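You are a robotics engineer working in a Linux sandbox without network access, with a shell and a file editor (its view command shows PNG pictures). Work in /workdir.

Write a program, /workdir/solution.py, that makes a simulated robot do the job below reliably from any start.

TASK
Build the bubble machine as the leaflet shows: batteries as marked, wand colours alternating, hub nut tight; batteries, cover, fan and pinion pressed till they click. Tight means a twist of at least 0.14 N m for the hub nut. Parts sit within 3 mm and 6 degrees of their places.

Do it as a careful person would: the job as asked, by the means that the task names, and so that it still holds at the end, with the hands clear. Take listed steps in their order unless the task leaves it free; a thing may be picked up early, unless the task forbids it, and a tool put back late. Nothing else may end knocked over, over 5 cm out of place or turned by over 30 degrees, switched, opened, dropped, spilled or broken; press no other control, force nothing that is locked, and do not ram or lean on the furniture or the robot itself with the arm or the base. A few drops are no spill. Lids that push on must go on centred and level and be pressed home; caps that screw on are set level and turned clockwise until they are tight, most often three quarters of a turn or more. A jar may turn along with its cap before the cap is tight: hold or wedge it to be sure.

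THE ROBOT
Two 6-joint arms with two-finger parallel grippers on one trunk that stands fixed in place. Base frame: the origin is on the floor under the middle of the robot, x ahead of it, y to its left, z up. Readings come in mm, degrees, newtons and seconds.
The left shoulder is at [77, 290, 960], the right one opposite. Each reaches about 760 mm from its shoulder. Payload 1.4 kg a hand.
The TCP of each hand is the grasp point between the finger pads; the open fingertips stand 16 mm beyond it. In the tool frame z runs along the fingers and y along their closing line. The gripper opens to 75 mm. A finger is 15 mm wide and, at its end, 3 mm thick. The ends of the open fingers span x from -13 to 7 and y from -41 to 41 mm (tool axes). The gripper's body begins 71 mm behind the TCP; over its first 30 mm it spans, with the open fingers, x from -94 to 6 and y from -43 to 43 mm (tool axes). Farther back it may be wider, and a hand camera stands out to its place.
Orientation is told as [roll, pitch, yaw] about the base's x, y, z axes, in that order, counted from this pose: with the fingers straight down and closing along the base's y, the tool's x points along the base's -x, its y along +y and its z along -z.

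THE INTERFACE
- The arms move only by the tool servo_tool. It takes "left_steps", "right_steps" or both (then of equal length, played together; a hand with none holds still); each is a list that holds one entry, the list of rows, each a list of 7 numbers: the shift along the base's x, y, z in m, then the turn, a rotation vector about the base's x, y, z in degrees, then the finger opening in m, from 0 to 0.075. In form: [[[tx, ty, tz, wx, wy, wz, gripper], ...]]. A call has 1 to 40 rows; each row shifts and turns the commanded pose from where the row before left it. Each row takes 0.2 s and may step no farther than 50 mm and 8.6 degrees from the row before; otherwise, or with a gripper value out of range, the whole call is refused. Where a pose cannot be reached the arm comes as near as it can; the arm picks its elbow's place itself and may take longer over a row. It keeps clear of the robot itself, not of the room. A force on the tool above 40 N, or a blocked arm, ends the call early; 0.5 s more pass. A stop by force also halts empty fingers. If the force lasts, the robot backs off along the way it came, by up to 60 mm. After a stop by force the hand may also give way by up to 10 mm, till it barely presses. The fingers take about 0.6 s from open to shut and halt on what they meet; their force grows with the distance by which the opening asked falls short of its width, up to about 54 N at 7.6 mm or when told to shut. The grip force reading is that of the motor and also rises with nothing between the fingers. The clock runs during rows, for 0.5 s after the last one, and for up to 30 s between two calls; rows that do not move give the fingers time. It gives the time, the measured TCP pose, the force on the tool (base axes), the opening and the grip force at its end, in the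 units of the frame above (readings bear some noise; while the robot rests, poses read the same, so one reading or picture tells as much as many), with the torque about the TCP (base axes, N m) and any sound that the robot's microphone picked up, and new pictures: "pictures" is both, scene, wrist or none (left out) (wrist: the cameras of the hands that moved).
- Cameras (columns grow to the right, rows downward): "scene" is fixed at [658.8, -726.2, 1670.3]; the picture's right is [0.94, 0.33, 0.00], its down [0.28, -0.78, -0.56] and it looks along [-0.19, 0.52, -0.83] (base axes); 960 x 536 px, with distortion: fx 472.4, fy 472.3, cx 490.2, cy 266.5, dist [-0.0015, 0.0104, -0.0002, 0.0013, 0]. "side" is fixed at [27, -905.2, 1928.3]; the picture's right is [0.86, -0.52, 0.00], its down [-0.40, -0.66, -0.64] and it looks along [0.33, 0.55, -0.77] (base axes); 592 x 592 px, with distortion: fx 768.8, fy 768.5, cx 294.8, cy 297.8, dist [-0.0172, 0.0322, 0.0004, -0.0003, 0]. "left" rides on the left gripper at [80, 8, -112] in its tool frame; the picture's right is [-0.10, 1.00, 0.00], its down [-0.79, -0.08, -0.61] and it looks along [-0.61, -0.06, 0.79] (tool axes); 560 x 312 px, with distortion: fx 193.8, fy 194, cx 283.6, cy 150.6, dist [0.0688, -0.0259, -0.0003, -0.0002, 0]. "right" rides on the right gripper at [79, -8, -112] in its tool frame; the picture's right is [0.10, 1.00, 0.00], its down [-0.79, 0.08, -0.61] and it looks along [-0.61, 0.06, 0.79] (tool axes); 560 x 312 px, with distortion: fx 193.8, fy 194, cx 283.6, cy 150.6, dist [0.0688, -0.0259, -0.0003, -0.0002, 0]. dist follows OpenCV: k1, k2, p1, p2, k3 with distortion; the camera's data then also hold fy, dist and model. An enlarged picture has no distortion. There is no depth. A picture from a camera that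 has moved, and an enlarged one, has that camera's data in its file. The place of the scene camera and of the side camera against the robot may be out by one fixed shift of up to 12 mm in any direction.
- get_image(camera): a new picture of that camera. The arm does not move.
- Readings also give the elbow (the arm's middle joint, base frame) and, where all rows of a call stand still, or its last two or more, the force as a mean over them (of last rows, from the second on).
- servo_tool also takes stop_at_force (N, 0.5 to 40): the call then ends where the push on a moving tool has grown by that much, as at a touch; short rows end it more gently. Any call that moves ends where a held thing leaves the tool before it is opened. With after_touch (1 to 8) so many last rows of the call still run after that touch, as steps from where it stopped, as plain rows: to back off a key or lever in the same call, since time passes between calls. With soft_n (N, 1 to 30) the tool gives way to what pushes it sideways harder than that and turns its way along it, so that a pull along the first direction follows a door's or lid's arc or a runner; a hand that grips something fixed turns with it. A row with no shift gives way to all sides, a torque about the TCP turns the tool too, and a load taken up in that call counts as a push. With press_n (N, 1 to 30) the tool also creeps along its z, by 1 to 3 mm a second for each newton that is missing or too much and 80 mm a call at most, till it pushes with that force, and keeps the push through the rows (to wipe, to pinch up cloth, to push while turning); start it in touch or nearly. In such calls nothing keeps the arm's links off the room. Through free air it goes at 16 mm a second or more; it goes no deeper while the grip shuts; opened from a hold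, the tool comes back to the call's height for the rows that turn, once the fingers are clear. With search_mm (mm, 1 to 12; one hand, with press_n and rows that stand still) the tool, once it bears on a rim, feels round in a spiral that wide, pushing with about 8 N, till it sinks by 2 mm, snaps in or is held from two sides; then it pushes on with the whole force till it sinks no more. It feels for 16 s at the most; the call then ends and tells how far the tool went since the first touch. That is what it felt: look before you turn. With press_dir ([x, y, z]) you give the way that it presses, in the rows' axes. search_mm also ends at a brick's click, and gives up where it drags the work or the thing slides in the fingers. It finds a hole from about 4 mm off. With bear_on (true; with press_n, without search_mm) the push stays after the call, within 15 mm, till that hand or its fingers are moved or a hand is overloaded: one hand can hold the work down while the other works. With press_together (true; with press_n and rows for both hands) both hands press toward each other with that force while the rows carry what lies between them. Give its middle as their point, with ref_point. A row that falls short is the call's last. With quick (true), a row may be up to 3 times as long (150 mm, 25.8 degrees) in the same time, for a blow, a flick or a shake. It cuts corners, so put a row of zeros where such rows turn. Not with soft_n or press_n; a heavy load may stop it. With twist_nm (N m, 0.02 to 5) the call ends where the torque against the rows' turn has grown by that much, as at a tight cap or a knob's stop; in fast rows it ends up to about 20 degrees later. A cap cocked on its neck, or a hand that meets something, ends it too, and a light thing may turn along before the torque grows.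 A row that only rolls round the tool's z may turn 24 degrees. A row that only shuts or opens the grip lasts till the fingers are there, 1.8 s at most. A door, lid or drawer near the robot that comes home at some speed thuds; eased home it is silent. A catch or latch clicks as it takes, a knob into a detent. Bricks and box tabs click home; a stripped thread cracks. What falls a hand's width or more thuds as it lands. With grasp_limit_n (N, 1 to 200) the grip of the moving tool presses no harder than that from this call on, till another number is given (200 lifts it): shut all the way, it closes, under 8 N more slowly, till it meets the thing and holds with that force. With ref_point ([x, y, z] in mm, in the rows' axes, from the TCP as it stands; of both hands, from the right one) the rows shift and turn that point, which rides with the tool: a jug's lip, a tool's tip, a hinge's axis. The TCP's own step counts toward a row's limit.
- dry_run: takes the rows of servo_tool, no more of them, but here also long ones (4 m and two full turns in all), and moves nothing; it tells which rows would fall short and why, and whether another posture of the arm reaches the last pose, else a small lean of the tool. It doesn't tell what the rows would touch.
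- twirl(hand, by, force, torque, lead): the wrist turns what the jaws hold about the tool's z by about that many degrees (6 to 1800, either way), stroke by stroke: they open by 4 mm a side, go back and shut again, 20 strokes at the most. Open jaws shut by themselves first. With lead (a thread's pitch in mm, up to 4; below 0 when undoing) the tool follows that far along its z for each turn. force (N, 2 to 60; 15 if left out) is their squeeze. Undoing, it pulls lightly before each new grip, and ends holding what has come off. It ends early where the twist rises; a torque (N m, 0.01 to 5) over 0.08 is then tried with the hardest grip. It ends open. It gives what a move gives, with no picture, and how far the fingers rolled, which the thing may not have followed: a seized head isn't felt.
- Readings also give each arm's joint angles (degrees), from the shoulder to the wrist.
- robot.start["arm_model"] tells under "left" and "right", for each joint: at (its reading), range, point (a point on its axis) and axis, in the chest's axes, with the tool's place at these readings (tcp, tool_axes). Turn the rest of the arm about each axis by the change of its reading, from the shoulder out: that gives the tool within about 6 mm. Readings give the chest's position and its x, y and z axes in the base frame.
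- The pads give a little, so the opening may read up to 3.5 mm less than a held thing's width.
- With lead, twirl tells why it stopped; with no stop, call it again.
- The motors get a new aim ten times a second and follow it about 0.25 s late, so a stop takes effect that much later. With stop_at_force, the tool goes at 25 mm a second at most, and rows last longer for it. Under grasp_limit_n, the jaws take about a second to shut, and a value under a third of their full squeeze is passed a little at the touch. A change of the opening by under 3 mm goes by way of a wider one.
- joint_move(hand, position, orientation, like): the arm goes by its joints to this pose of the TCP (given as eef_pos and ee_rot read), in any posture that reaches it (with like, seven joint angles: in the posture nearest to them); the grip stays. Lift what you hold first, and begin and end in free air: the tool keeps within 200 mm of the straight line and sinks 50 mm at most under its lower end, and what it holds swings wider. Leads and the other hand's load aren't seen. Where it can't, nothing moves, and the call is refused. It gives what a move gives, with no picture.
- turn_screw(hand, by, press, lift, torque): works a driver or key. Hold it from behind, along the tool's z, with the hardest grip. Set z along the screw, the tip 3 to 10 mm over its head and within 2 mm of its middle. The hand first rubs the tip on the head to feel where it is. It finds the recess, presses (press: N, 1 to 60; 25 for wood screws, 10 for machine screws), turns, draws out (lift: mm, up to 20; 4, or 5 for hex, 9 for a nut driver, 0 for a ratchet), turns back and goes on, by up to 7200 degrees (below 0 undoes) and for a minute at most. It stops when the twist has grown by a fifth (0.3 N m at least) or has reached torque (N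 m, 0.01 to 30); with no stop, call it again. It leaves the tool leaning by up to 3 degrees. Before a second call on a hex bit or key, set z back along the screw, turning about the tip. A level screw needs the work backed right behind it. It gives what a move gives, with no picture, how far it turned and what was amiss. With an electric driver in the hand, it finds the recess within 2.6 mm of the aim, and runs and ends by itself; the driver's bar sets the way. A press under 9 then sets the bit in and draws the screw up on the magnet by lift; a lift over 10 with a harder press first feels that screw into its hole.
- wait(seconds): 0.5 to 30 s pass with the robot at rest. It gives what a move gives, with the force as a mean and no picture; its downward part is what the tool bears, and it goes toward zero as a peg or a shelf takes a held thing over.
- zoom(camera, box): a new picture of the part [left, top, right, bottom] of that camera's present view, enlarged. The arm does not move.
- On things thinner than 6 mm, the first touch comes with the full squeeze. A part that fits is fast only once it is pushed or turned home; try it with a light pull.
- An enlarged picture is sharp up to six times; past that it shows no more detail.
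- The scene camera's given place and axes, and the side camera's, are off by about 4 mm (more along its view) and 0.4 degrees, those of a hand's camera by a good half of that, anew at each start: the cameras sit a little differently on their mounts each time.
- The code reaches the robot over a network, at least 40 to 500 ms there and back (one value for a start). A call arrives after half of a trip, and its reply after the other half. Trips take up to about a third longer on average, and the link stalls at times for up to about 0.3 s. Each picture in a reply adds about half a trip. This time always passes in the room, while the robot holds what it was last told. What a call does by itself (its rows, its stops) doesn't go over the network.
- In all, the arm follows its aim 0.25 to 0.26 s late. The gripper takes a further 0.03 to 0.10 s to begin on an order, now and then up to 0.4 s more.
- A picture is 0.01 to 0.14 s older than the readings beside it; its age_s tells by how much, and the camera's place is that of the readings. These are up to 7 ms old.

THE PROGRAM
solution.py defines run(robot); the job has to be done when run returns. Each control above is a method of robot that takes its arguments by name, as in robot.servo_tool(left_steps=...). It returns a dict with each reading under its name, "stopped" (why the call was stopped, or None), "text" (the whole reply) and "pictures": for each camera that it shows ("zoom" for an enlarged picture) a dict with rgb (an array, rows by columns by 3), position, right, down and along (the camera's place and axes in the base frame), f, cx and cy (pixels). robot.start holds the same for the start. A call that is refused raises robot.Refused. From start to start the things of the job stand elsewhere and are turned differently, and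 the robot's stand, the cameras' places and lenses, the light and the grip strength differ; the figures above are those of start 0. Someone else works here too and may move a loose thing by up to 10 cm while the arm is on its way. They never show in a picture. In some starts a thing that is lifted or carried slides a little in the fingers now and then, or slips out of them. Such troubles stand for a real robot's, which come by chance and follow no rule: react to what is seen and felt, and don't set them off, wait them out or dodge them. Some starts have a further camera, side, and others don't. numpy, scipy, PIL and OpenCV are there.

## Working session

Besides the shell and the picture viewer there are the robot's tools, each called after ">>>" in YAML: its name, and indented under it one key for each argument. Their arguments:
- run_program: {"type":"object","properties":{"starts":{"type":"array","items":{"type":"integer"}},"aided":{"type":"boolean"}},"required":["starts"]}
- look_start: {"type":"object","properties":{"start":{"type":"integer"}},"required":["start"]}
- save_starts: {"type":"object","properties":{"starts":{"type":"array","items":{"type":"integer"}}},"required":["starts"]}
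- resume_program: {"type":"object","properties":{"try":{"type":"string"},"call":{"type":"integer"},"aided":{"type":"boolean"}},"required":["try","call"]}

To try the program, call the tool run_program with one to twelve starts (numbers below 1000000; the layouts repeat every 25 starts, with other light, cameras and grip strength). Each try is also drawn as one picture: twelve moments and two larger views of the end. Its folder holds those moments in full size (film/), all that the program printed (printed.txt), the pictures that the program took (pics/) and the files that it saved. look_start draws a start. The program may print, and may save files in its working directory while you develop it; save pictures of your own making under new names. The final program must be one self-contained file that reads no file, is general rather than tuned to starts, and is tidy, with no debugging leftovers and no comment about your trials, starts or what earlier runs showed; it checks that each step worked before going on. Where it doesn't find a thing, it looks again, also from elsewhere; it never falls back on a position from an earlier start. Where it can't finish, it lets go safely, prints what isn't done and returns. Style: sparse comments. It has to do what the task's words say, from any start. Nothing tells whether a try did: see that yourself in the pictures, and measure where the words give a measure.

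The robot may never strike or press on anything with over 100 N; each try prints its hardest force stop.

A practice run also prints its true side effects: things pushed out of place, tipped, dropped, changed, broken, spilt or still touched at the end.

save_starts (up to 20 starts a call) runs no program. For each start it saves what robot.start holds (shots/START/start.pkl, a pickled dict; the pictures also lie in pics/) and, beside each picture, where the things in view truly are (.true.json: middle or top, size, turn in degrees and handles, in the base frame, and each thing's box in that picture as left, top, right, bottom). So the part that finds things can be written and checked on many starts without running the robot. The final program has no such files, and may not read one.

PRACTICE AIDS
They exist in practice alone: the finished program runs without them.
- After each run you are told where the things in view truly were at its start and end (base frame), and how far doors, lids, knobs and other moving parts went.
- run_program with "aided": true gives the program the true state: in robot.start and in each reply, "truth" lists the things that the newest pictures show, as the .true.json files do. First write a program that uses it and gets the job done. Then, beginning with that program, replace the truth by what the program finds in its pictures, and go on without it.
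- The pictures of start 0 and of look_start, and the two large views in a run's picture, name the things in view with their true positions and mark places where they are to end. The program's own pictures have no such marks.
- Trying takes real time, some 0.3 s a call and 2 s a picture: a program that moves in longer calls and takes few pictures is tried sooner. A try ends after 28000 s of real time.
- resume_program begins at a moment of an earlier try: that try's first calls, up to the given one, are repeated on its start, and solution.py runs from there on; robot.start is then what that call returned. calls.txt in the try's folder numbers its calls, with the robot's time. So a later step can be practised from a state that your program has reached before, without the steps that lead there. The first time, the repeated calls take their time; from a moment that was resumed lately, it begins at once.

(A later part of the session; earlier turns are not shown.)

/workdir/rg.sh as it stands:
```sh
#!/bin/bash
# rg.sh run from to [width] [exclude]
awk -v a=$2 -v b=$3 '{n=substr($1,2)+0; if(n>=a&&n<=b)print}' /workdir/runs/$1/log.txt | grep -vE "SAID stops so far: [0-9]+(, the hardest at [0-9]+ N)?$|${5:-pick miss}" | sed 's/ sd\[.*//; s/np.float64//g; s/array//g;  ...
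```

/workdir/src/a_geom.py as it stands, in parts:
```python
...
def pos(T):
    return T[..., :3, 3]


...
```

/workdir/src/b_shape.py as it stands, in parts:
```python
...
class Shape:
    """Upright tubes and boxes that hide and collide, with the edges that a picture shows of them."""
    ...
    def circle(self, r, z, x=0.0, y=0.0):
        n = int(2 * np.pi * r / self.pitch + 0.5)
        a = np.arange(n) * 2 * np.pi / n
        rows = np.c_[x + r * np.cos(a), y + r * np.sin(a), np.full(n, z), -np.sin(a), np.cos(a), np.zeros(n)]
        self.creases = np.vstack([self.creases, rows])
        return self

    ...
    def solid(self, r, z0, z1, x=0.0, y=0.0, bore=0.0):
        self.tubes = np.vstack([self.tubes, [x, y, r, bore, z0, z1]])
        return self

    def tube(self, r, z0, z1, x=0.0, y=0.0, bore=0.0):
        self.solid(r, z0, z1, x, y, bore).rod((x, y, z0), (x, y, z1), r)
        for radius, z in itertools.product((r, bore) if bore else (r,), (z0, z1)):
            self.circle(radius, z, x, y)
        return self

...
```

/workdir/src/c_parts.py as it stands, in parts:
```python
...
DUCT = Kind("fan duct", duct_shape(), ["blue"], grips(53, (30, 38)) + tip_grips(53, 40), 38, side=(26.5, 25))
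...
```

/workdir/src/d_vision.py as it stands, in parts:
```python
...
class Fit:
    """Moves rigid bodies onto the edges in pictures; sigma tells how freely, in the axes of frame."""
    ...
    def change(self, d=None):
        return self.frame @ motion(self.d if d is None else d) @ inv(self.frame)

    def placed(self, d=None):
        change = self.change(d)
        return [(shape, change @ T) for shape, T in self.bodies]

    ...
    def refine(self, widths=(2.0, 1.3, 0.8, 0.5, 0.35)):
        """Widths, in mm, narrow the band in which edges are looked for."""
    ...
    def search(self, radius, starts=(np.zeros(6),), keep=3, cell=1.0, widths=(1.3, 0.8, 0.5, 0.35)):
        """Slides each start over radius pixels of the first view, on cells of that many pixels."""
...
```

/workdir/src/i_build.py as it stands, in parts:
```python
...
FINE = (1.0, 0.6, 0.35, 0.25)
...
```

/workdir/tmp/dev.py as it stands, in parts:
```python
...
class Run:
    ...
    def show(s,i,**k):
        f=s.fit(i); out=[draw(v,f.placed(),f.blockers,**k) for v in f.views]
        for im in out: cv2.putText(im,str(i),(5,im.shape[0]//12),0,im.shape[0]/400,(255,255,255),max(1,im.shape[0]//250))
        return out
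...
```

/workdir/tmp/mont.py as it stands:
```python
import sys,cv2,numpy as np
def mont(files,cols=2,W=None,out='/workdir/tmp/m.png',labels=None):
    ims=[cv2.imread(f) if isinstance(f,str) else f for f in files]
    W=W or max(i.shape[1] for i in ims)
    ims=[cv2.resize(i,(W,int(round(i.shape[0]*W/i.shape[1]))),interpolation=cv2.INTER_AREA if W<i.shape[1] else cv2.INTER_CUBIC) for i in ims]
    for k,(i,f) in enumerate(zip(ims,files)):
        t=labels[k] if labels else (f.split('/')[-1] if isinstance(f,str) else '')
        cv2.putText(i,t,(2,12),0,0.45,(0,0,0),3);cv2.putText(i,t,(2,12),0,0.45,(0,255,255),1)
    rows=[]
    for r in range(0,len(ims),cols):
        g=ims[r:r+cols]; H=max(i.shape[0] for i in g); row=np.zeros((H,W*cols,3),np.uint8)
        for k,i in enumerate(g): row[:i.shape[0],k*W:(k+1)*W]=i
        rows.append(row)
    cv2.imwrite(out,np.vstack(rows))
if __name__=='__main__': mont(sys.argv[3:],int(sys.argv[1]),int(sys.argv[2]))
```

```bash
cd /workdir && ./rg.sh 027_start68 382 412 200 'lower|press' | head -40; cd tmp && cat > q5.py <<'E'
from dev import *
R=Run('027_start68')
ims=[]
for i in (191,194,200,203):
    ims+=R.show(i,k=2,crop=1.3)[:2]
mont(ims,4,480)
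E
python q5.py
```

```text
382 gripped 51.5 53 [-0.7 -1.5 0.09]
384 base #189 0.47 n637 d[1.0 -1.8 -0.6 -0.0 -0.0 -0.25]
385 slid? #190 0.50 n595 d[5.3 1.0 -2.2 0.0 6.2 -0.14]
385 in hand fan duct #191 0.50 n595 d[5.3 1.0 -2.2 0.0 6.2 -0.14]
389 locate right 3 #192 0.43 n2164 d[0.0 -1.8 0.5 0.0 0.0 -0.5 ]
390 locate left 3 #193 0.47 n889 d[-0.1 0.0 0.3 0.0 0.1 -0.09]
390 in hand fan duct #194 0.47 n753 d[0.6 0.6 -0.7 0.3 0.0 0.04]
390 aim [-3.2 2.1 42.2 -0.2 1. 0.2] [0.0 0.1 0.79]
392 locate right 0.7 #195 0.45 n1166 d[-0.5 0.5 -0.7 0.0 -0.0 0.06]
392 in hand fan duct #196 0.60 n539 d[0.6 0.3 -0.8 0.1 -0.0 -0.03]
397 PECK fan duct
399 locate right 1 #197 0.46 n1186 d[0.5 -0.2 0.0 -0.0 -0.0 -0.02]
400 locate left 1 #198 0.48 n938 d[-0.0 0.5 -0.0 0.0 0.0 0.06]
400 slid? #199 0.44 n751 d[0.0 0.1 -0.0 0.2 -0.0 -0.21]
400 in hand fan duct #200 0.44 n750 d[0.0 0.1 -0.0 0.2 -0.0 -0.19]
400 aim [0.7 -0.6 45.2 -0.4 -0.4 -0.2] [-0.2 0. -0.2]
407 PECK fan duct
409 locate right 1 #201 0.46 n1158 d[-0.1 0.3 -0.0 0.0 -0.0 0.12]
410 locate left 1 #202 0.49 n945 d[-0.0 0.4 -0.1 0.0 0.0 0.09]
410 in hand fan duct #203 0.43 n754 d[-0. 0.2 -0.0 0.3 -0.0 -0.28]
410 aim [1.7 0.0 48.0 -0.3 -0.3 -0.3 ] [-0.2 1.2 -1.4]
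```

View /workdir/tmp/m.png

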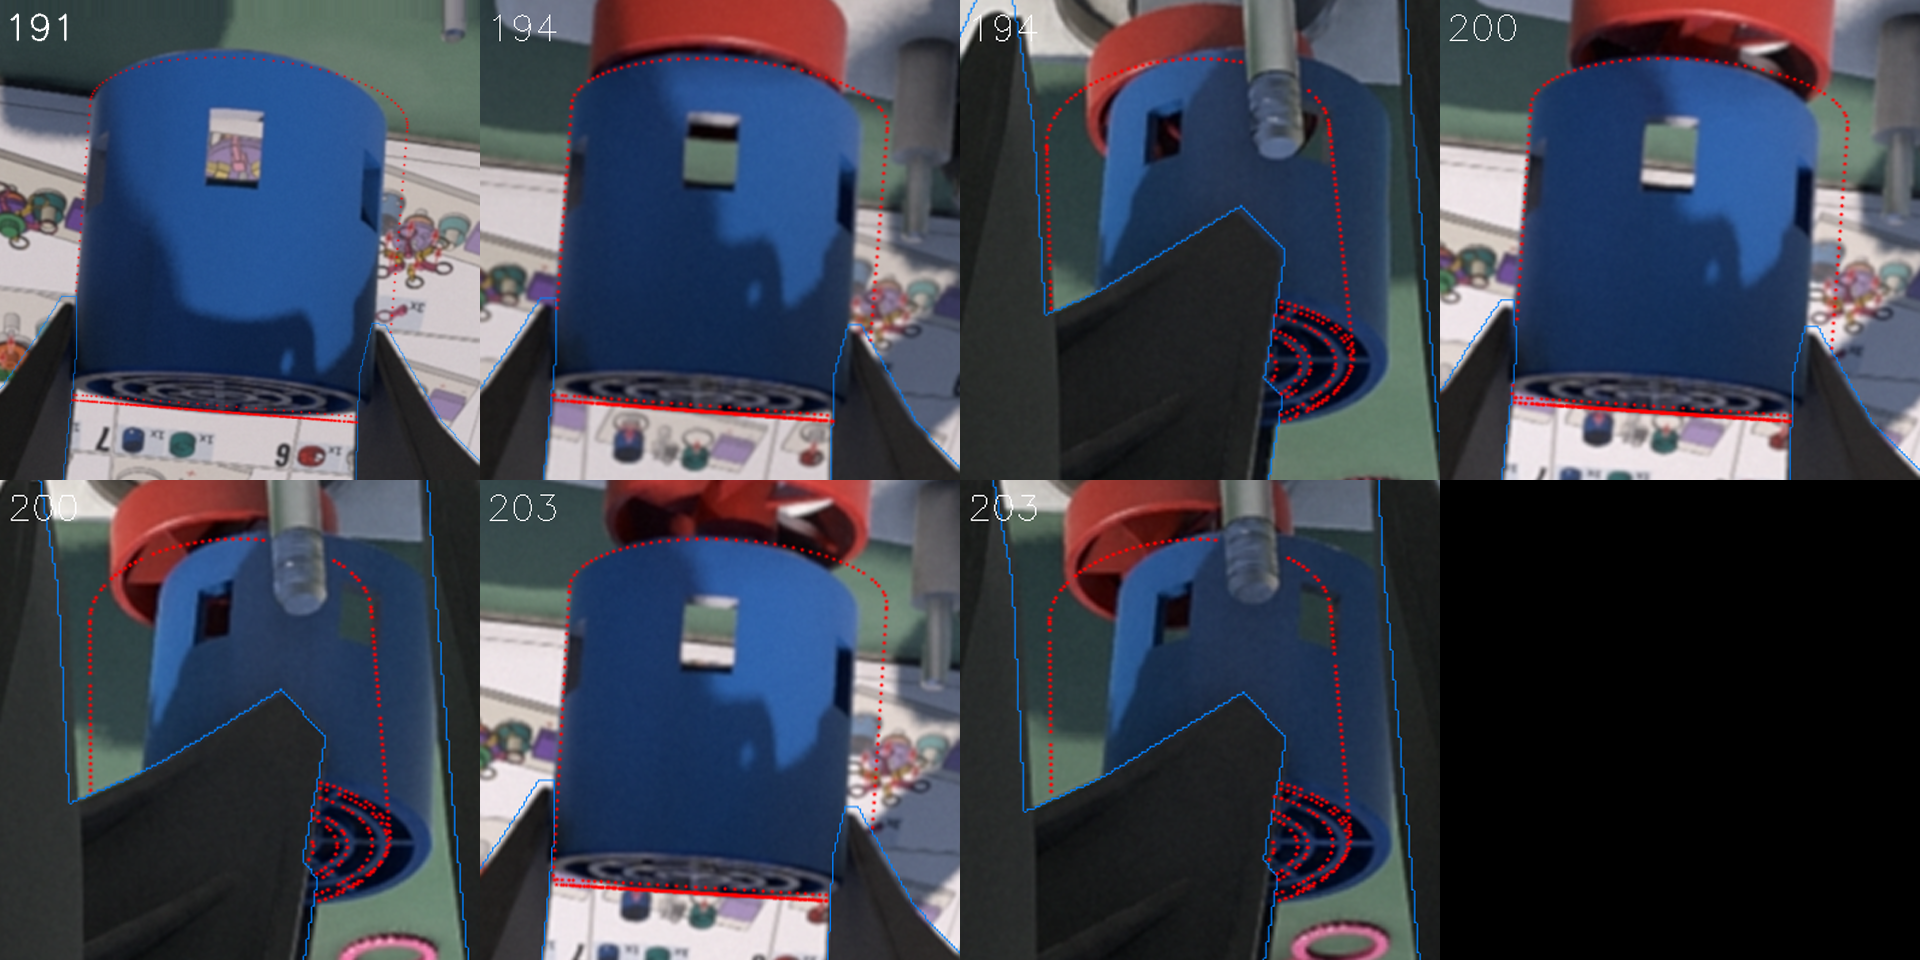

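```bash
cd /workdir && cat src/d_vision.py; sed -n '/class Run/,$p' tmp/dev.py
```

```text
# ---------------------------------------------------------------- pictures

class View:
    """A picture with its camera's pose T, whose height is in doubt by some mm; blind marks the robot's pixels."""

    def __init__(self, picture):
        self.rgb = np.ascontiguousarray(picture["rgb"])
        self.size = np.array(self.rgb.shape[1::-1])
        self.f = np.array([picture["f"], picture.get("fy", picture["f"])], float)
        self.c = np.array([picture["cx"], picture["cy"]], float) - 0.5
        self.dist = np.array(picture.get("dist", np.zeros(5)), float)
        self.T = shift(*picture["position"])
        axes = np.array([picture["right"], picture["down"], picture["along"]], float).T
        self.T[:3, :3] = Rotation.from_matrix(axes).as_matrix()
        self.blind = np.zeros(self.rgb.shape[:2], np.uint8)
        self.doubt = 0.0
        self._tensor = None

    def project(self, points):
        local = carry(inv(self.T), points)
        depth = np.maximum(local[..., 2], 1.0)
        x, y = local[..., 0] / depth, local[..., 1] / depth
        k1, k2, p1, p2, _ = self.dist
        r2 = np.minimum(x * x + y * y, 3.0)
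        gain = 1 + k1 * r2 + k2 * r2 * r2
        return np.stack([x * gain + 2 * p1 * x * y + p2 * (r2 + 2 * x * x),
                         y * gain + 2 * p2 * x * y + p1 * (r2 + 2 * y * y)], -1) * self.f + self.c

    def on_plane(self, pixels, z):
        K = np.array([[self.f[0], 0, self.c[0]], [0, self.f[1], self.c[1]], [0, 0, 1]])
        flat = cv2.undistortPoints(np.array(pixels, float).reshape(-1, 1, 2), K, self.dist)[:, 0]
        rays = np.c_[flat, np.ones(len(flat))] @ self.T[:3, :3].T
        return pos(self.T) + rays * ((z - self.T[2, 3]) / np.minimum(rays[:, 2], -1e-3))[:, None]

    def scale(self, points):
        """Pixels per mm at these points."""
        return self.f[0] / np.maximum((points - pos(self.T)) @ self.T[:3, 2], 20.0)

    def shows(self, pixels, border=3):
        inside = ((pixels >= border) & (pixels <= self.size - 1 - border)).all(-1)
        at = np.clip(pixels + 0.5, 0, self.size - 1).astype(int)
        return inside & (self.blind[at[..., 1], at[..., 0]] == 0)

    def cover(self, corners):
        cv2.fillConvexPoly(self.blind, cv2.convexHull(np.round(self.project(corners)).astype(np.int32)), 1)

    def box(self, points, border):
        """The part of the picture to enlarge so as to show these points with a border in mm."""
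        pixels = np.clip(self.project(points), 0, self.size)
        low, high = pixels.min(0), pixels.max(0)
        share = ((high - low + 2 * border * self.scale(points).mean()) / self.size).max()
        size = self.size * np.clip(share, 1 / 6, 0.95)
        corner = np.clip((low + high - size) / 2, 0, self.size - size)
        return [int(n) for n in np.round(np.r_[corner, corner + size])]

    def tensor(self):
        """Products of the colour gradients, in units of the picture's grain."""
        if self._tensor is None:
            mix = np.float32([[0.3, 0.5, 0.2], [0.9, -0.9, 0], [-0.35, -0.35, 0.7]])
            image = cv2.transform(np.sqrt(cv2.GaussianBlur(self.rgb.astype(np.float32), (0, 0), 0.9) + 25), mix)
            gx, gy = cv2.Scharr(image, -1, 1, 0, scale=1 / 32), cv2.Scharr(image, -1, 0, 1, scale=1 / 32)
            tensor = np.dstack([(gx * gx).sum(2), (gx * gy).sum(2), (gy * gy).sum(2)])
            self._tensor = tensor / np.float32(np.percentile((tensor[..., 0] + tensor[..., 2])[::3, ::3], 40) + 4e-4)
        return self._tensor


def response(tensor, nx, ny):
    """How clearly, from 0 to 1, an edge runs across the normal (nx, ny), and its raw strength."""
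    across = tensor[..., 0] * nx * nx + 2 * tensor[..., 1] * nx * ny + tensor[..., 2] * ny * ny
    along = tensor[..., 0] + tensor[..., 2] - across
    return across / (across + 8 * along + 9), np.sqrt(np.maximum(across, 0))


def outline(view, bodies, blockers=(), spacing=2.5, clip=True):
    """Points and tangents of the edges of bodies, pairs of a shape and its pose, that the view shows."""
    eye = pos(view.T)
    points, tangents = [], []
    for shape, T in bodies:
        p, t = shape.edges(carry(inv(T), eye))
        p, t = carry(T, p), t @ T[:3, :3].T
        pixels = view.project(p)
        length = np.minimum(norm(view.project(p + t * shape.pitch) - pixels, axis=1) / spacing, 1)
        keep = (np.diff(np.floor(np.cumsum(length)), prepend=0) > 0) & ((p - eye) @ view.T[:3, 2] > 25)
        if clip:
            keep &= view.shows(pixels)
        points.append(p[keep])
        tangents.append(t[keep])
    points, tangents = np.vstack(points), np.vstack(tangents)
    for group, grow in ((bodies, -0.12), (blockers, 1.0)):
        for shape, T in group:
            back = inv(T)
            keep = ~shape.hides(carry(back, points), carry(back, eye), grow)
            points, tangents = points[keep], tangents[keep]
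    return points, tangents


def trace(view, points, tangents):
    pixels = view.project(points)
    along = unit(view.project(points + 0.2 * tangents) - pixels)
    return pixels, np.c_[-along[:, 1], along[:, 0]]


def nearest_edges(tensor, pixels, normals, width):
    """For each pixel, the offset along its normal to the likeliest edge and how clear that edge is."""
    reach = int(np.clip(2.2 * width.max() + 1.5, 3, 30))
    steps = np.arange(-reach, reach + 1)
    at = (pixels[:, None] + steps[:, None] * normals[:, None]).astype(np.float32)
    along = (normals[:, None, ::-1] * [1, -1]).astype(np.float32)
    profile = sum(cv2.remap(tensor, at + k * along, None, cv2.INTER_LINEAR) for k in (-1, 0, 1)) / 3
    clear, strength = response(profile, normals[:, :1], normals[:, 1:])
    before, here, after = strength[:, :-2], strength[:, 1:-1], strength[:, 2:]
    offset = steps[1:-1] + np.clip(0.5 * (after - before) / np.maximum(2 * here - before - after, 1e-6), -0.5, 0.5)
    clear = clear[:, 1:-1] * (here >= before) * (here > after)
    best = (clear * here ** 0.25 * np.exp(-0.5 * (offset / width[:, None]) ** 2)).argmax(1)
    rows = np.arange(len(pixels))
    return offset[rows, best], clear[rows, best]


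class Fit:
    """Moves rigid bodies onto the edges in pictures; sigma tells how freely, in the axes of frame."""

    def __init__(self, views, bodies, frame, sigma, blockers=(), tensors=None):
        self.views, self.bodies, self.frame, self.blockers = views, bodies, frame, blockers
        self.tensors = tensors or [view.tensor() for view in views]
        self.prior = np.diag(1 / np.maximum(np.array(sigma, float), 1e-3) ** 2)
        self.d = np.zeros(6)
        self.information = self.prior
        self.score, self.count = 0.0, 0

    def change(self, d=None):
        return self.frame @ motion(self.d if d is None else d) @ inv(self.frame)

    def placed(self, d=None):
        change = self.change(d)
        return [(shape, change @ T) for shape, T in self.bodies]

    def _slopes(self, view, points, pixels, normals):
        axes = self.frame[:3, :3].T
        pull = np.stack([((view.project(points + 0.05 * e) - pixels) * normals).sum(1) for e in np.eye(3)], 1) / 0.05
        lever = points - carry(self.frame, self.d[:3])
        return np.c_[pull @ axes.T, np.radians(np.cross(lever, pull) @ axes.T)]

    def _solve(self, slopes, offsets, weights):
        self.information = self.prior + slopes.T @ (slopes * weights[:, None])
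        self.d = self.d + np.linalg.solve(self.information, slopes.T @ (offsets * weights) - self.prior @ self.d)

    def refine(self, widths=(2.0, 1.3, 0.8, 0.5, 0.35)):
        """Widths, in mm, narrow the band in which edges are looked for."""
        for width in widths:
            back = inv(self.change())
            outlines = [outline(view, self.placed(), self.blockers) for view in self.views]
            for _ in range(2):
                step, rows = self.change() @ back, []
                for view, tensor, (points, tangents) in zip(self.views, self.tensors, outlines):
                    if len(points) < 4:
                        continue
                    points = carry(step, points)
                    pixels, normals = trace(view, points, tangents @ step[:3, :3].T)
                    scale = view.scale(points)
                    band = np.hypot(width * scale, 0.7)
                    offsets, clear = nearest_edges(tensor, pixels, normals, band)
                    match = clear * np.exp(-0.5 * (offsets / band) ** 2)
                    weights = match / (6 * (0.3 ** 2 + (0.15 * scale) ** 2))
                    rows.append(np.c_[self._slopes(view, points, pixels, normals), offsets, weights, match])
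                if not rows:
                    self.score, self.count = 0.0, 0
                    return self
                rows = np.vstack(rows)
                self._solve(rows[:, :6], rows[:, 6], rows[:, 7])
                self.score, self.count = rows[:, 8].sum() / (len(rows) + 8), len(rows)
        return self

    def search(self, radius, starts=(np.zeros(6),), keep=3, cell=1.0, widths=(1.3, 0.8, 0.5, 0.35)):
        """Slides each start over radius pixels of the first view, on cells of that many pixels."""
        view = self.views[0]
        traces = []
        for d in starts:
            points, tangents = outline(view, self.placed(d), self.blockers, spacing=2.5 * cell, clip=False)
            pixels, normals = trace(view, points, tangents)
            near = ((pixels > -0.3 * radius) & (pixels < view.size + 0.3 * radius)).all(1)
            thin = np.flatnonzero(near)[::1 + near.sum() // 350]
            if len(thin) > 8:
                traces.append((np.array(d, float), points[thin], pixels[thin], normals[thin]))
        if not traces:
            return self
        reach = int(radius / cell) + 1
        everywhere = np.vstack([t[2] for t in traces])
        corner = everywhere.min(0) - (reach + 2) * cell
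        size = ((everywhere.max(0) - corner) / cell).astype(int) + reach + 4
        tensor = cv2.GaussianBlur(self.tensors[0] * (view.blind == 0)[..., None], (0, 0), 0.5 * cell)
        tensor = cv2.warpAffine(tensor, np.c_[np.eye(2) * cell, corner], tuple(int(n) for n in size),
                                flags=cv2.INTER_LINEAR | cv2.WARP_INVERSE_MAP)
        maps = [response(tensor, float(np.cos(a)), float(np.sin(a)))[0] for a in np.arange(12) * np.pi / 12]
        peaks = []
        for d, points, pixels, normals in traces:
            total = np.zeros((2 * reach + 1,) * 2, np.float32)
            bins = np.round(heading(normals) / 15).astype(int) % 12
            for k, (u, v) in zip(bins, np.round((pixels - corner) / cell).astype(int)):
                total += maps[k][v - reach:v + reach + 1, u - reach:u + reach + 1]
            for _ in range(keep):
                _, top, _, at = cv2.minMaxLoc(total)
                peaks.append((top / len(bins), d, points, pixels + (np.array(at) - reach) * cell, normals))
                cv2.circle(total, at, 3, 0, -1)
        starts = []
        for _, self.d, points, goal, normals in sorted(peaks, key=lambda peak: -peak[0])[:keep]:
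            home = carry(inv(self.change()), points)
            for _ in range(3):
                points = carry(self.change(), home)
                pixels = view.project(points)
                self._solve(self._slopes(view, points, pixels, normals), ((goal - pixels) * normals).sum(1),
                            np.full(len(points), 4 / (cell ** 2 * len(points))))
            starts.append(self.d)
        return self.best_of(starts, widths)

    def best_of(self, starts, widths):
        results = []
        for self.d in starts:
            self.refine(widths)
            unlikely = 0.002 * self.d @ self.prior @ self.d
            results.append((self.score - unlikely, self.score, self.count, self.d, self.information))
        _, self.score, self.count, self.d, self.information = max(results, key=lambda result: result[0])
        return self


def spins(yaws):
    """Starts for a fit that differ by turns about its z."""
    return [np.r_[np.zeros(5), yaw] for yaw in yaws]
class Run:
    def __init__(s,name):
        s.dir=glob.glob(f'/workdir/runs/{name}')[0]; s.L=pickle.load(open(s.dir+'/log.pkl','rb'))
        s.files=dict(zip([c[0] for c in s.L['calls'] if c[1] in('zoom','get_image')][::-1],piclist(s.dir)[::-1]))
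    def pic(s,n): return load(s.files[n])
    def shape(s,k): return FINGERS if k[0]=='fingers' else (KN[k[0]].detail if k[1] else KN[k[0]].shape)
    def fit(s,i):
        r=s.L['fits'][i]; V=[]
        for n,T,b in r['views']:
            v=s.pic(n); v.T=T; v.blind=cv2.imdecode(b,0); V.append(v)
        f=Fit(V,[(s.shape(k),T) for k,T in r['bodies']],r['frame'],np.ones(6),[(s.shape(k),T) for k,T in r['blockers']]); f.prior=r['prior']; f.d=r['d']; f.score=r['score']; return f
    def show(s,i,**k):
        f=s.fit(i); out=[draw(v,f.placed(),f.blockers,**k) for v in f.views]
        for im in out: cv2.putText(im,str(i),(5,im.shape[0]//12),0,im.shape[0]/400,(255,255,255),max(1,im.shape[0]//250))
        return out
    def state(s,n=None): return pickle.loads(s.L['states'][n or max(s.L['states'])])
def jointlog(R,h):
    """per servo call: n, list of commanded joints per row, motors after, reply"""
    n=int(R.dir.split('start')[1]); st=R.L.get('start') or pickle.load(open(f'/workdir/shots/{n}/start.pkl','rb'))
    T=readpose(st,h); out=[]
    for k,name,a,r in R.L['calls']:
        if name=='servo_tool' and h+'_steps' in a:
            Q=[]
            for row in a[h+'_steps'][0]:
                T=moved(T,np.r_[np.array(row[:3])*1000,row[3:6]]); Q.append(joints(h,T))
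            out.append((k,np.array(Q),joints(h,readpose(r,h)),r))
            if r['stopped']: T=readpose(r,h)
    return out
def canon(h,q):
    s=1 if h=='right' else -1
    return np.array([s*q[0],q[1],q[3],q[4],-s*(q[5]-90),-s*q[6]])
ff=lambda v:' '.join(f'{x:6.2f}' for x in v)
def obs(R,name,tags=('measure',),sigma=(2,2,1.5,.4,.4,0)):
    o=[]
    for i,r in enumerate(R.L['fits']):
        if r['tag'] in tags and r['bodies'][0][0][0]==name:
            f=R.fit(i); o.append(dict(views=f.views,T=f.placed()[0][1],sigma=sigma))
    return o
```

```bash
cd /workdir && cat src/b_shape.py; cat src/z_dev.py; cat mk.sh
```

```text
# ---------------------------------------------------------------- shapes

class Shape:
    """Upright tubes and boxes that hide and collide, with the edges that a picture shows of them."""

    def __init__(self, pitch=1.37):
        self.pitch = pitch
        self.tubes = np.zeros((0, 6))
        self.boxes = np.zeros((0, 2, 3))
        self.creases = np.zeros((0, 6))
        self.rounds = np.zeros((0, 10))

    def _along(self, a, b):
        a, b = np.array(a, float), np.array(b, float)
        n = max(1, int(norm(b - a) / self.pitch + 0.5))
        return np.c_[a + np.outer((np.arange(n) + 0.5) / n, b - a), np.tile(unit(b - a), (n, 1))]

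    def line(self, *corners):
        for a, b in zip(corners, corners[1:]):
            self.creases = np.vstack([self.creases, self._along(a, b)])
        return self

    def circle(self, r, z, x=0.0, y=0.0):
        n = int(2 * np.pi * r / self.pitch + 0.5)
        a = np.arange(n) * 2 * np.pi / n
        rows = np.c_[x + r * np.cos(a), y + r * np.sin(a), np.full(n, z), -np.sin(a), np.cos(a), np.zeros(n)]
        self.creases = np.vstack([self.creases, rows])
        return self

    def rod(self, a, b, r, facing=(0, 0, 0)):
        """The outline of a round bar or, with facing, of a rounded edge."""
        rows = self._along(a, b)
        self.rounds = np.vstack([self.rounds, np.c_[rows, np.tile([r, *facing], (len(rows), 1))]])
        return self

    def solid(self, r, z0, z1, x=0.0, y=0.0, bore=0.0):
        self.tubes = np.vstack([self.tubes, [x, y, r, bore, z0, z1]])
        return self

    def tube(self, r, z0, z1, x=0.0, y=0.0, bore=0.0):
        self.solid(r, z0, z1, x, y, bore).rod((x, y, z0), (x, y, z1), r)
        for radius, z in itertools.product((r, bore) if bore else (r,), (z0, z1)):
            self.circle(radius, z, x, y)
        return self

    def box(self, low, high, rounded=0.0):
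        ends = np.array([low, high], float)
        inward = np.array([[1.0], [-1.0]])
        self.boxes = np.concatenate([self.boxes, [ends + 0.3 * rounded * inward]])
        ends = ends + rounded * inward
        for k, i, j in itertools.product(range(3), (0, 1), (0, 1)):
            corner = np.roll([0, i, j], k)
            a = ends[corner, range(3)]
            b = np.where(np.arange(3) == k, ends[1], a)
            if rounded:
                self.rod(a, b, rounded, np.roll([0, 2 * i - 1, 2 * j - 1], k))
            else:
                self.line(a, b)
        return self

    def edges(self, eye):
        centre, along, r, facing = np.split(self.rounds, [3, 6, 7], 1)
        sight = eye - centre
        sight -= along * (sight * along).sum(1, keepdims=True)
        near = np.minimum(r / np.maximum(norm(sight, axis=1, keepdims=True), 1e-6), 1)
        rows = [self.creases]
        for side in (1, -1):
            out = unit(sight) * near + side * np.cross(along, unit(sight)) * np.sqrt(1 - near ** 2)
            shown = ~facing.any(1) | ((out * facing).sum(1) >= 1)
            rows.append(np.c_[centre + r * out, along][shown])
        rows = np.vstack(rows)
        return rows[:, :3], rows[:, 3:]

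    def hides(self, points, eye, grow=-0.12):
        ray = eye - points
        ray[np.abs(ray) < 1e-6] = 1e-6
        hidden = np.zeros(len(points), bool)
        for low, high in self.boxes:
            a, b = (low - grow - points) / ray, (high + grow - points) / ray
            hidden |= np.maximum(np.minimum(a, b).max(1), 0) < np.minimum(np.maximum(a, b).min(1), 1)
        flat = (ray[:, :2] ** 2).sum(1)
        for x, y, r, bore, z0, z1 in self.tubes:
            offset = points[:, :2] - (x, y)
            middle = -(offset * ray[:, :2]).sum(1) / flat
            miss = (offset ** 2).sum(1) - middle ** 2 * flat
            half = np.sqrt(np.maximum((r + grow) ** 2 - miss, 0) / flat)
            hollow = np.sqrt(np.maximum(max(bore - grow, 0) ** 2 * (bore > 0) - miss, 0) / flat)
            a, b = (z0 - grow - points[:, 2]) / ray[:, 2], (z1 + grow - points[:, 2]) / ray[:, 2]
            enter = np.maximum(np.maximum(np.minimum(a, b), middle - half), 0)
            leave = np.minimum(np.minimum(np.maximum(a, b), middle + half), 1)
            hidden |= (enter < leave) & ((enter < middle - hollow) | (leave > middle + hollow))
        return hidden

    def distance(self, points):
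        best = np.full(points.shape[:-1], 1e3)
        for low, high in self.boxes:
            d = np.maximum(low - points, points - high)
            best = np.minimum(best, norm(np.maximum(d, 0), axis=-1) + np.minimum(d.max(-1), 0))
        for x, y, r, bore, z0, z1 in self.tubes:
            out = np.hypot(points[..., 0] - x, points[..., 1] - y)
            a = np.maximum(out - r, bore - out) if bore else out - r
            b = np.maximum(z0 - points[..., 2], points[..., 2] - z1)
            best = np.minimum(best, np.hypot(np.maximum(a, 0), np.maximum(b, 0)) + np.minimum(np.maximum(a, b), 0))
        return best




# ---- dev only
import pickle, time, traceback, sys, base64, zlib
np.set_printoptions(precision=2, suppress=True, linewidth=200)
DEV = dict(n=0, t=0.0, fits=[], calls=[], out=None, states={}, b=None)
SHAPE_NAMES = {id(FINGERS): ("fingers", 0)}
for _k in KINDS + [BASE]:
    SHAPE_NAMES[id(_k.detail)] = (_k.name, 1)
    SHAPE_NAMES[id(_k.shape)] = (_k.name, 0)


def log(tag, fit=None, *words):
    line = f"[{DEV['n']} {DEV['t']:.0f}s] {tag} " + " ".join(f"{w:.2f}" if isinstance(w, float) else str(w) for w in words)
    if fit is not None:
        line += f" #{len(DEV['fits'])} score {fit.score:.2f} n{fit.count} d{fit.d} sd{np.sqrt(np.diag(inv(fit.information)))}"
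        DEV["fits"].append(dict(tag=tag, n=DEV["n"], views=[(v.id, v.T.copy(), cv2.imencode(".png", v.blind)[1]) for v in fit.views],
                                bodies=[(SHAPE_NAMES[id(s)], T) for s, T in fit.bodies],
                                blockers=[(SHAPE_NAMES[id(s)], T) for s, T in fit.blockers],
                                frame=fit.frame, prior=fit.prior, d=fit.d, score=fit.score))
    if DEV["out"]:
        DEV["out"].write(line + "\n")
        DEV["out"].flush()


_view_init = View.__init__


def _view(self, picture):
    _view_init(self, picture)
    self.id = picture.get("id")


View.__init__ = _view


class Spy:
    def __init__(self, robot):
        self.robot, self.start, self.Refused = robot, robot.start, robot.Refused
        if "STATE" in globals():
            DEV["n"] = FIRST
            self.start = dict(self.wait(seconds=0.5))
            self.start["pictures"] = {c: self.get_image(camera=c)["pictures"][c] for c in [*HANDS, *pickle.loads(STATE)["cams"]]}

    def __getattr__(self, name):
        def call(**k):
            r = getattr(self.robot, name)(**k)
            DEV["n"] += 1
            DEV["t"] = r.get("t", DEV["t"])
            for c, p in (r.get("pictures") or {}).items():
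                p["id"] = DEV["n"]
            DEV["calls"].append((DEV["n"], name, k, {a: b for a, b in r.items() if a != "pictures"}))
            odd = [l for l in r["text"].split("\n") if not l.startswith(("t:", "left_", "right_", "chest", "left joints", "right joints"))]
            if odd and name not in ("zoom", "get_image"):
                log("SAID", None, " | ".join(odd))
            return r
        return call


def snapshot(b):
    pack = lambda t: t and (t.kind.name, t.T, t.score)
    return pickle.dumps(dict(
        fitted=[pack(t) for t in b.fitted], loose=[pack(t) for t in b.loose], cams={c: v.T for c, v in b.cameras.items()},
        rest={k: v for k, v in b.__dict__.items() if k in ("registered", "area")},
        arms=[{**{k: v for k, v in a.__dict__.items() if k not in ("robot", "both")}, "load": pack(a.load)} for a in b.arms]))


def checkpoint(b):
    DEV["states"][DEV["n"]] = snapshot(b)


def restore(b, data):
    s = pickle.loads(data)
    kinds = {k.name: k for k in KINDS + [BASE]}
    unpack = lambda t: t and Thing(kinds[t[0]], t[1], t[2])
    b.fitted, b.loose = [unpack(t) for t in s["fitted"]], [unpack(t) for t in s["loose"]]
    for c, T in s["cams"].items():
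        b.cameras[c].T = T
    b.__dict__.update(s["rest"])
    for t in b.fitted[1:]:
        t.parent = next(f for f in b.fitted if f.kind is next(s[1] for s in STEPS if s[0] is t.kind))
    for a, d in zip(b.arms, s["arms"]):
        a.__dict__.update({**d, "load": unpack(d["load"])})


_run = globals().get("run")


def run(robot):
    DEV["out"] = open("log.txt", "w")
    t0 = time.time()
    try:
        globals().get("experiment", _run)(Spy(robot))
    except Exception:
        print(traceback.format_exc()[-200:])
        log(traceback.format_exc())
    finally:
        print(f"calls {DEV['n']} sim {DEV['t']:.0f} wall {time.time() - t0:.0f} cpu {time.process_time():.0f}")
        pickle.dump({k: DEV[k] for k in ("fits", "calls", "states")}, open("log.pkl", "wb"))
#!/bin/bash
# usage: mk.sh [experiment file]
cd /workdir; cat src/[a-z]_*.py $1 > solution.py; python -c "import solution" 
```

```bash
cd /workdir/tmp && cat > q7.py <<'E'
from dev import *
plain=Shape().tube(26.5, 1.2, 49.2).solid(25.5, 0, 50).circle(23.3, 50).circle(23.8, 0)
def gauge(f,shape):
    fit=Fit(f.views,[(shape,f.bodies[0][1])],f.frame,[2,.3,2,.7,4,.7],f.blockers).refine(FINE)
    slid = Fit(f.views, fit.bodies, f.frame, [7, 0.3, 7, 0.7, 10, 0.7], fit.blockers)
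    starts = [np.r_[depth * np.array([-.61,0,.79]), 0, tilt, 0] for depth in (-6, 0, 6) for tilt in range(-21, 22, 7)]
    scale = f.views[0].scale(pos(f.frame))
    slid.search(10 * scale, starts, 4, max(scale / 2, 1), (3, 2, 1.3, 0.8, 0.5, 0.35, 0.25))
    return f'{fit.score:.2f} {fit.d[[0,2,4]].round(1)} | {slid.score:.2f} {slid.d[[0,2,4]].round(1)}'
for d in sorted(glob.glob('/workdir/runs/02[57]_*')):
    R=Run(os.path.basename(d))
    idx=[i for i,r in enumerate(R.L['fits']) if r['tag']=='in hand' and r['bodies'][0][0][0]=='fan duct'][:1]
    for i in idx:
        f=R.fit(i); print(d[-6:],i,gauge(f,DUCT.shape),'  ||  ',gauge(f,plain))
E
python q7.py
```

```text
tart30 207 0.19 [-1.5  2.9 -2.2] | 0.53 [ 4.8 12.8  6.7]   ||   0.28 [-1.8  3.3 -1. ] | 0.36 [ 4.8 18.5 15.7]
tart34 181 0.55 [ 0.7 -0.1  0.3] | 0.67 [0.5 5.6 7.8]   ||   0.61 [ 0.5 -0.5  1.3] | 0.61 [ 0.5 -0.5  1.3]
tart36 203 0.58 [-0.   0.3 -0. ] | 0.58 [-0.   0.3 -0. ]   ||   0.58 [ 0.1 -0.9  0.6] | 0.58 [ 0.1 -0.9  0.7]
tart39 200 0.56 [ 0.9 -0.8  0.1] | 0.56 [ 0.9 -0.8  0.1]   ||   0.61 [ 1.1 -1.9  0.8] | 0.61 [ 1.1 -2.   0.8]
tart40 189 0.63 [-0.1  0.1  0. ] | 0.63 [-0.1  0.1  0. ]   ||   0.67 [ 0.1 -0.6 -0.2] | 0.66 [ 0.1 -0.6 -0.2]
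tart50 178 0.45 [-2.2  2.   1.6] | 0.58 [-1.7 -1.  -0.1]   ||   0.61 [-2.1  1.3  1.9] | 0.61 [-1.6 -1.9  0.7]
tart52 195 0.52 [ 0.7 -0.4  0.2] | 0.65 [0.3 5.  6.6]   ||   0.63 [ 0.8 -0.9  1.2] | 0.63 [ 0.8 -0.9  1.2]
tart56 218 0.56 [-0.3  0.1  0. ] | 0.56 [-0.3  0.1  0. ]   ||   0.61 [ 0.1 -1.2 -0.7] | 0.47 [-0.1 -1.8  0.8]
tart57 181 0.50 [ 0.1  0.  -0. ] | 0.50 [ 0.9 -5.   6.3]   ||   0.62 [ 0.2 -0.2 -0.4] | 0.61 [ 0.2 -0.3 -0.3]
start6 217 0.30 [-3.4  3.5 -0.8] | 0.61 [-2.8 -0.8 -0.1]   ||   0.38 [-3.3  3.2 -0.9] | 0.45 [-2.3 -3.1  0.7]
tart54 203 0.68 [-0.2 -0.  -0. ] | 0.68 [-0.2 -0.  -0. ]   ||   0.79 [-0.1 -0.5 -0.1] | 0.79 [-0.1 -0.5 -0.1]
tart55 200 0.49 [ 1.2 -2.3  1.9] | 0.65 [0.1 6.2 4.5]   ||   0.59 [ 0.6  0.3 -0.8] | 0.59 [ 0.6  0.4 -0.9]
tart58 198 0.43 [-3.6  4.4  3.4] | 0.50 [-1.3 -5.3  5.3]   ||   0.54 [-3.3  2.9  1.6] | 0.57 [-2.5 -0.9  0.3]
tart59 188 0.52 [ 0.2 -0.3 -0.1] | 0.51 [-1.3 -2.8  6.5]   ||   0.61 [ 0.  -0.9  0.8] | 0.61 [ 0.  -0.9  0.8]
tart61 182 0.62 [ 0.9 -0.5 -0. ] | 0.62 [ 0.9 -0.5 -0. ]   ||   0.60 [ 1.1 -1.7  0.6] | 0.60 [ 1.1 -1.8  0.6]
tart62 192 0.49 [-0.3 -0.8 -1.1] | 0.49 [-0.3 -1.  -1.2]   ||   0.52 [ 0.2 -2.6 -0.9] | 0.54 [ 0.3 -2.9 -1.2]
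tart63 191 0.49 [ 0.7 -0.2  0.9] | 0.47 [ 2.2 -5.7  6.3]   ||   0.59 [ 0.8 -0.6  1. ] | 0.59 [ 0.8 -0.6  1. ]
tart66 192 0.56 [-0.2  0.  -0. ] | 0.56 [-0.2  0.  -0. ]   ||   0.51 [-0.1 -1.1  0.5] | 0.52 [-0.1 -1.2  0.6]
tart67 187 0.52 [-0.2  0.2 -0.2] | 0.49 [-2.7 -1.   6.4]   ||   0.62 [-0.  -0.3 -0.6] | 0.59 [ 0.1 -1.   0.6]
tart68 191 0.18 [-0.8  1.8 -1.5] | 0.43 [2.9 9.4 4.5]   ||   0.28 [-1.2  2.4  0.2] | 0.60 [3.9 3.3 0.7]
tart69 201 0.59 [0.1 0.  0.1] | 0.59 [0.1 0.  0.1]   ||   0.69 [ 0.3 -0.5 -0. ] | 0.58 [-0.3 -0.3  1.4]
tart82 192 0.56 [ 0.7 -0.2  0.1] | 0.56 [ 0.7 -0.2  0.1]   ||   0.58 [ 0.8 -1.1  1. ] | 0.58 [ 0.8 -1.1  1. ]
```

```bash
cd /workdir/tmp && cat > q7.py <<'E'
from dev import *
def mk(r,top=49.2,low=1.2,extra=False):
    s=Shape().tube(r, low, top).solid(25.5, 0, 50).circle(23.3, 50).circle(23.8, 0)
    return s.circle(26,50) if extra else s
S={'g':DUCT.shape,'p':mk(26.5),'x':mk(26.5,extra=True),'p2':mk(26.55,49.5),'p3':mk(26.5,49.6),'p4':mk(26.5,49.6,1.0)}
out=collections.defaultdict(list)
for d in sorted(glob.glob('/workdir/runs/02[357]_*')):
    R=Run(os.path.basename(d))
    for i,r in enumerate(R.L['fits']):
        if r['tag'] in('in hand','measure','free') and r['bodies'][0][0][0]=='fan duct' and r['score']>0.5 and not d.endswith('68'):
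            f=R.fit(i); T=f.placed()[0][1]
            for k,s in S.items():
                g=Fit(f.views,[(s,T)],f.change()@f.frame,np.ones(6),f.blockers); g.prior=f.prior; g.refine(FINE)
                out[r['tag'],len(f.views),k].append(np.r_[g.score,g.d[:5]])
for k,v in sorted(out.items()): print(k,len(v),np.median(v,0),np.std(v,0)[1:])
E
python q7.py
```

```text
('free', 2, 'g') 24 [ 0.54  0.01  0.01 -0.01  0.01 -0.  ] [0.06 0.03 0.02 0.04 0.06]
('free', 2, 'p') 24 [ 0.56  0.12  0.09  0.25  0.09 -0.2 ] [0.27 0.26 0.09 0.32 0.23]
('free', 2, 'p2') 24 [ 0.52  0.09  0.04  0.15  0.03 -0.22] [0.25 0.18 0.11 0.22 0.22]
('free', 2, 'p3') 24 [ 0.53  0.02  0.04  0.09  0.08 -0.15] [0.2  0.16 0.12 0.2  0.19]
('free', 2, 'p4') 24 [ 0.55  0.03  0.03  0.09  0.08 -0.14] [0.19 0.14 0.12 0.19 0.18]
('free', 2, 'x') 24 [ 0.53 -0.   -0.01  0.17 -0.01 -0.03] [0.12 0.08 0.05 0.11 0.12]
('in hand', 1, 'g') 37 [ 0.59 -0.    0.    0.   -0.   -0.  ] [0.02 0.01 0.05 0.01 0.03]
('in hand', 1, 'p') 37 [ 0.63  0.17  0.   -0.57 -0.01 -0.15] [0.13 0.06 1.06 0.13 1.59]
('in hand', 1, 'p2') 37 [ 0.62  0.05 -0.01 -0.29 -0.02 -0.13] [0.09 0.06 0.74 0.07 1.03]
('in hand', 1, 'p3') 37 [ 0.62  0.13 -0.01 -0.34 -0.   -0.1 ] [0.11 0.05 0.39 0.1  0.49]
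('in hand', 1, 'p4') 37 [ 0.64 -0.02 -0.   -0.23 -0.   -0.17] [0.1  0.05 0.38 0.09 0.59]
('in hand', 1, 'x') 37 [ 0.62  0.02 -0.   -0.23 -0.    0.12] [0.03 0.03 0.4  0.05 0.66]
('in hand', 2, 'g') 28 [ 0.56 -0.   -0.   -0.    0.    0.  ] [0.   0.01 0.01 0.01 0.  ]
('in hand', 2, 'p') 28 [ 0.63 -0.1   0.03 -0.23  0.03 -0.1 ] [0.31 0.08 0.36 0.15 0.49]
('in hand', 2, 'p2') 28 [ 0.61 -0.09  0.05 -0.22  0.04 -0.08] [0.29 0.09 0.32 0.12 0.46]
('in hand', 2, 'p3') 28 [ 0.61 -0.07  0.04 -0.15  0.03 -0.02] [0.34 0.08 0.43 0.11 0.35]
('in hand', 2, 'p4') 28 [ 0.61 -0.07  0.04 -0.15  0.03 -0.05] [0.35 0.09 0.45 0.11 0.35]
('in hand', 2, 'x') 28 [ 0.61 -0.04  0.01 -0.14  0.01  0.04] [0.34 0.06 0.4  0.09 0.22]
('measure', 1, 'g') 124 [ 0.65  0.01  0.01 -0.02 -0.01  0.01] [0.05 0.06 0.02 0.02 0.03]
('measure', 1, 'p') 124 [ 0.72 -0.14 -0.07  0.35  0.03 -0.07] [0.16 0.13 0.15 0.21 0.29]
('measure', 1, 'p2') 124 [ 0.69 -0.01 -0.    0.17  0.06 -0.09] [0.15 0.13 0.16 0.21 0.27]
('measure', 1, 'p3') 124 [ 0.68 -0.09 -0.05  0.19  0.05 -0.07] [0.14 0.12 0.12 0.16 0.21]
('measure', 1, 'p4') 124 [ 0.69 -0.    0.01  0.15  0.07 -0.1 ] [0.09 0.08 0.12 0.17 0.23]
('measure', 1, 'x') 124 [ 0.67 -0.06 -0.02  0.18 -0.02  0.06] [0.08 0.08 0.09 0.09 0.08]
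```

```bash
cd /workdir && ./rg.sh 027_start59 703 726 170 'slots|wheel' | tail -n +4 | head -40; ./rg.sh 027_start69 127 150 170 'slots|wheel' | tail -n +4| head -40;  ./rg.sh 027_start62 171 190 170 'slots|wheel' | tail -n +4| head -20
```

```text
703 PLAN yellow wand [('right', 12, (33.9), ([-14., 84., 29., 14., 5., 5.]), ([34., 34., 132., -23., 44., 45.])), ('left', 5, (45.8), ([-42., 28., 123., 3., -21., -46.]),
706 locate right 4 #434 0.46 n47 d[-0.2 -4.1 1.9 -0.6 -0.3 -0.22]
707 measure yellow wand #435 0.75 n131 d[-0.4 0.3 -0.4 0.0 -0.1 -0.42]
707 pick miss [10.9 -5.9 -122.6] [-3.3 0.6 -0.06]
709 measure yellow wand #436 0.61 n208 d[0.2 -0.0 4.0 0.1 0.3 -0.22]
709 pick miss [0.5 0.8 -21.4] [4.6 -1.3 -0.9]
711 measure yellow wand #437 0.65 n189 d[-1.0 0.7 -2.8 0.1 0.2 0.03]
711 pick miss [1.4 -1.0 -10.7] [-1.5 -0.1 0.6]
712 pick miss [2.4 -0.3 -3.8] [-2.4 0.1 -0.3]
713 pick miss [2.5 -0.4 -4.6] [0.9 0. 0.2]
714 pick miss [4.0 -0.8 0.4] [-1.9 0.9 0. ]
715 pick miss [4.5 -0.8 1.4] [1. -0.8 -0.3]
716 pick miss [3.7 -0.9 0.2] [2. -0.6 -1.4]
718 measure yellow wand #438 0.63 n164 d[-0.4 0.1 1.2 0.1 -0.1 0.95]
718 pick miss [3.3 -1.1 1.0] [2. -0.9 0. ]
719 pick miss [4.5 -1.2 2.3] [3.6 0. -0.7]
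720 pick miss [3.9 -1.0 0.0] [1.4 -0.4 0.2]
721 pick miss [2.7 -0.4 -1.8] [-3.2 1.8 -0.3]
722 pick miss [2.6 -0.8 -2.2] [4.1 -1.3 -0.9]
723 pick miss [5.3 -1.5 2.7] [-0.9 0. 0.8]
724 SETBACK the hand does not get to it
725 base #439 0.51 n2747 d[0.3 0.5 -0. -0. 0. 0.16]
725 PLAN yellow wand [('right', 12, (35.1), ([-14., 82., 34., 9., 5., 6.]), ([33., 34., 133., -25., 46., 44.])), ('left', 5, (47.0), ([-42., 28., 123., 3., -21., -46.]), 
127 PLAN cover [('left', 65, (32.4), ([-15., 83., 31., 11., -3., 1.]), ([-49., 33., 134., -31., 35., 34.])), ('right', 65, (41.0), ([46., 55., 72., 39., -14., -43.]), ([3
130 locate left 4 #56 0.76 n85 d[-1.2 1.5 -2.5 0.2 0.3 0.33]
131 measure cover #57 0.86 n160 d[0.1 -0.0 0.3 0.2 0.6 0.27]
131 pick miss [0.5 -0.4 -68.9] [-2.2 0.4 0.18]
133 measure cover #58 0.75 n168 d[0.4 -0.8 0.8 0.3 0.0 0.34]
133 pick miss [3.2 -0.5 -15.7] [1.4 -0.4 -0.1]
135 measure cover #59 0.65 n168 d[-0.2 -0.0 0.1 0.1 0.0 -0.2 ]
135 pick miss [3.0 0.1 -7.1] [1.2 -0.8 -0.4]
136 pick miss [1.6 -0.2 -5.9] [-3.1 0.2 1.6]
137 pick miss [2.8 -0.8 -0.8] [0.6 0.4 0.6]
138 pick miss [3.6 -1.0 -1.4] [1.1 -1. -0.3]
139 pick miss [3.1 -1.0 -1.9] [-2. 1.9 0.7]
140 pick miss [4.6 -1.1 2.6] [2.1 -1.9 0.8]
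142 measure cover #60 0.64 n167 d[0.1 0.2 0.4 -0. -0.0 -0.17]
142 pick miss [3.7 -0.3 -1.3] [0.6 0.3 -0.5]
143 pick miss [3.2 -0.3 -1.9] [-2. 0.5 0.5]
144 pick miss [3.1 -0.3 -2.1] [-0.6 0.3 0.2]
145 pick miss [2.9 -0.9 -2.4] [1.4 -0.5 -1.3]
146 pick miss [2.6 -0.9 -2.6] [4. -1. -1.]
147 pick miss [4.2 -1.2 1.4] [0.4 0.2 0.7]
148 SETBACK the hand does not get to it
149 base #61 0.57 n1971 d[-0.1 -0.3 0. -0. -0. -0.03]
149 PLAN cover [('left', 65, (43.3), ([-16., 81., 37., 6., -3., 1.]), ([-50., 33., 135., -31., 37., 34.])), ('right', 65, (52.0), ([46., 55., 72., 40., -14., -43.]), ([30
171 PLAN cover [('left', 65, (8.2), ([7., 23., 133., 5., -6., -12.]), ([-30., 57., 65., 41., 9., 29.]))]
174 locate left 4 #59 0.28 n392 d[-0.0 -1.7 -5.6 0.5 -0.0 0.82]
174 locate left 9 #60 0.31 n389 d[1.6 8.4 -5.7 -1.5 0.5 -1.58]
175 measure cover #61 0.38 n190 d[4.0 5.3 9.1 -0.1 -0.1 -1.05]
175 pick miss [2.1 3.6 -56.2] [1.7 0.0 -0.26]
177 measure cover #62 0.38 n190 d[0.8 0.2 -2.9 0.0 -0.0 -0.24]
177 pick miss [1.1 -0.3 -20.9] [0. 0.2 0.7]
179 measure cover #63 0.36 n190 d[-2.6 -0.6 1. -0.1 0.0 -0.23]
179 pick miss [-2.0 -0.3 -1.1] [0.4 0.1 0.4]
180 pick miss [0.2 0.3 -0.8] [1.1 1. -1. ]
181 measure cover #64 0.36 n189 d[-1.1 -0.0 1.1 -0.0 0.0 0.02]
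181 pick miss [-0.8 0.2 0.2] [1.1 1. -1. ]
182 gripped 53.2 65 [0.7 0.1 -0.18]
182 SETBACK the grip missed
185 base #65 0.64 n1821 d[0.0 0.0 0. -0. 0. -0.07]
188 locate left 4 #66 0.32 n237 d[-0.4 -1.5 -2.7 1.0 0.7 0.17]
188 locate left 9 #67 0.33 n235 d[-1.4 -7.1 -5.8 1.9 0.0 1.16]
189 PLAN cover [('left', 65, (9.3), ([4., 28., 122., 28., 20., 79.]), ([-30., 59., 63., 43., 9., 29.]))]
```

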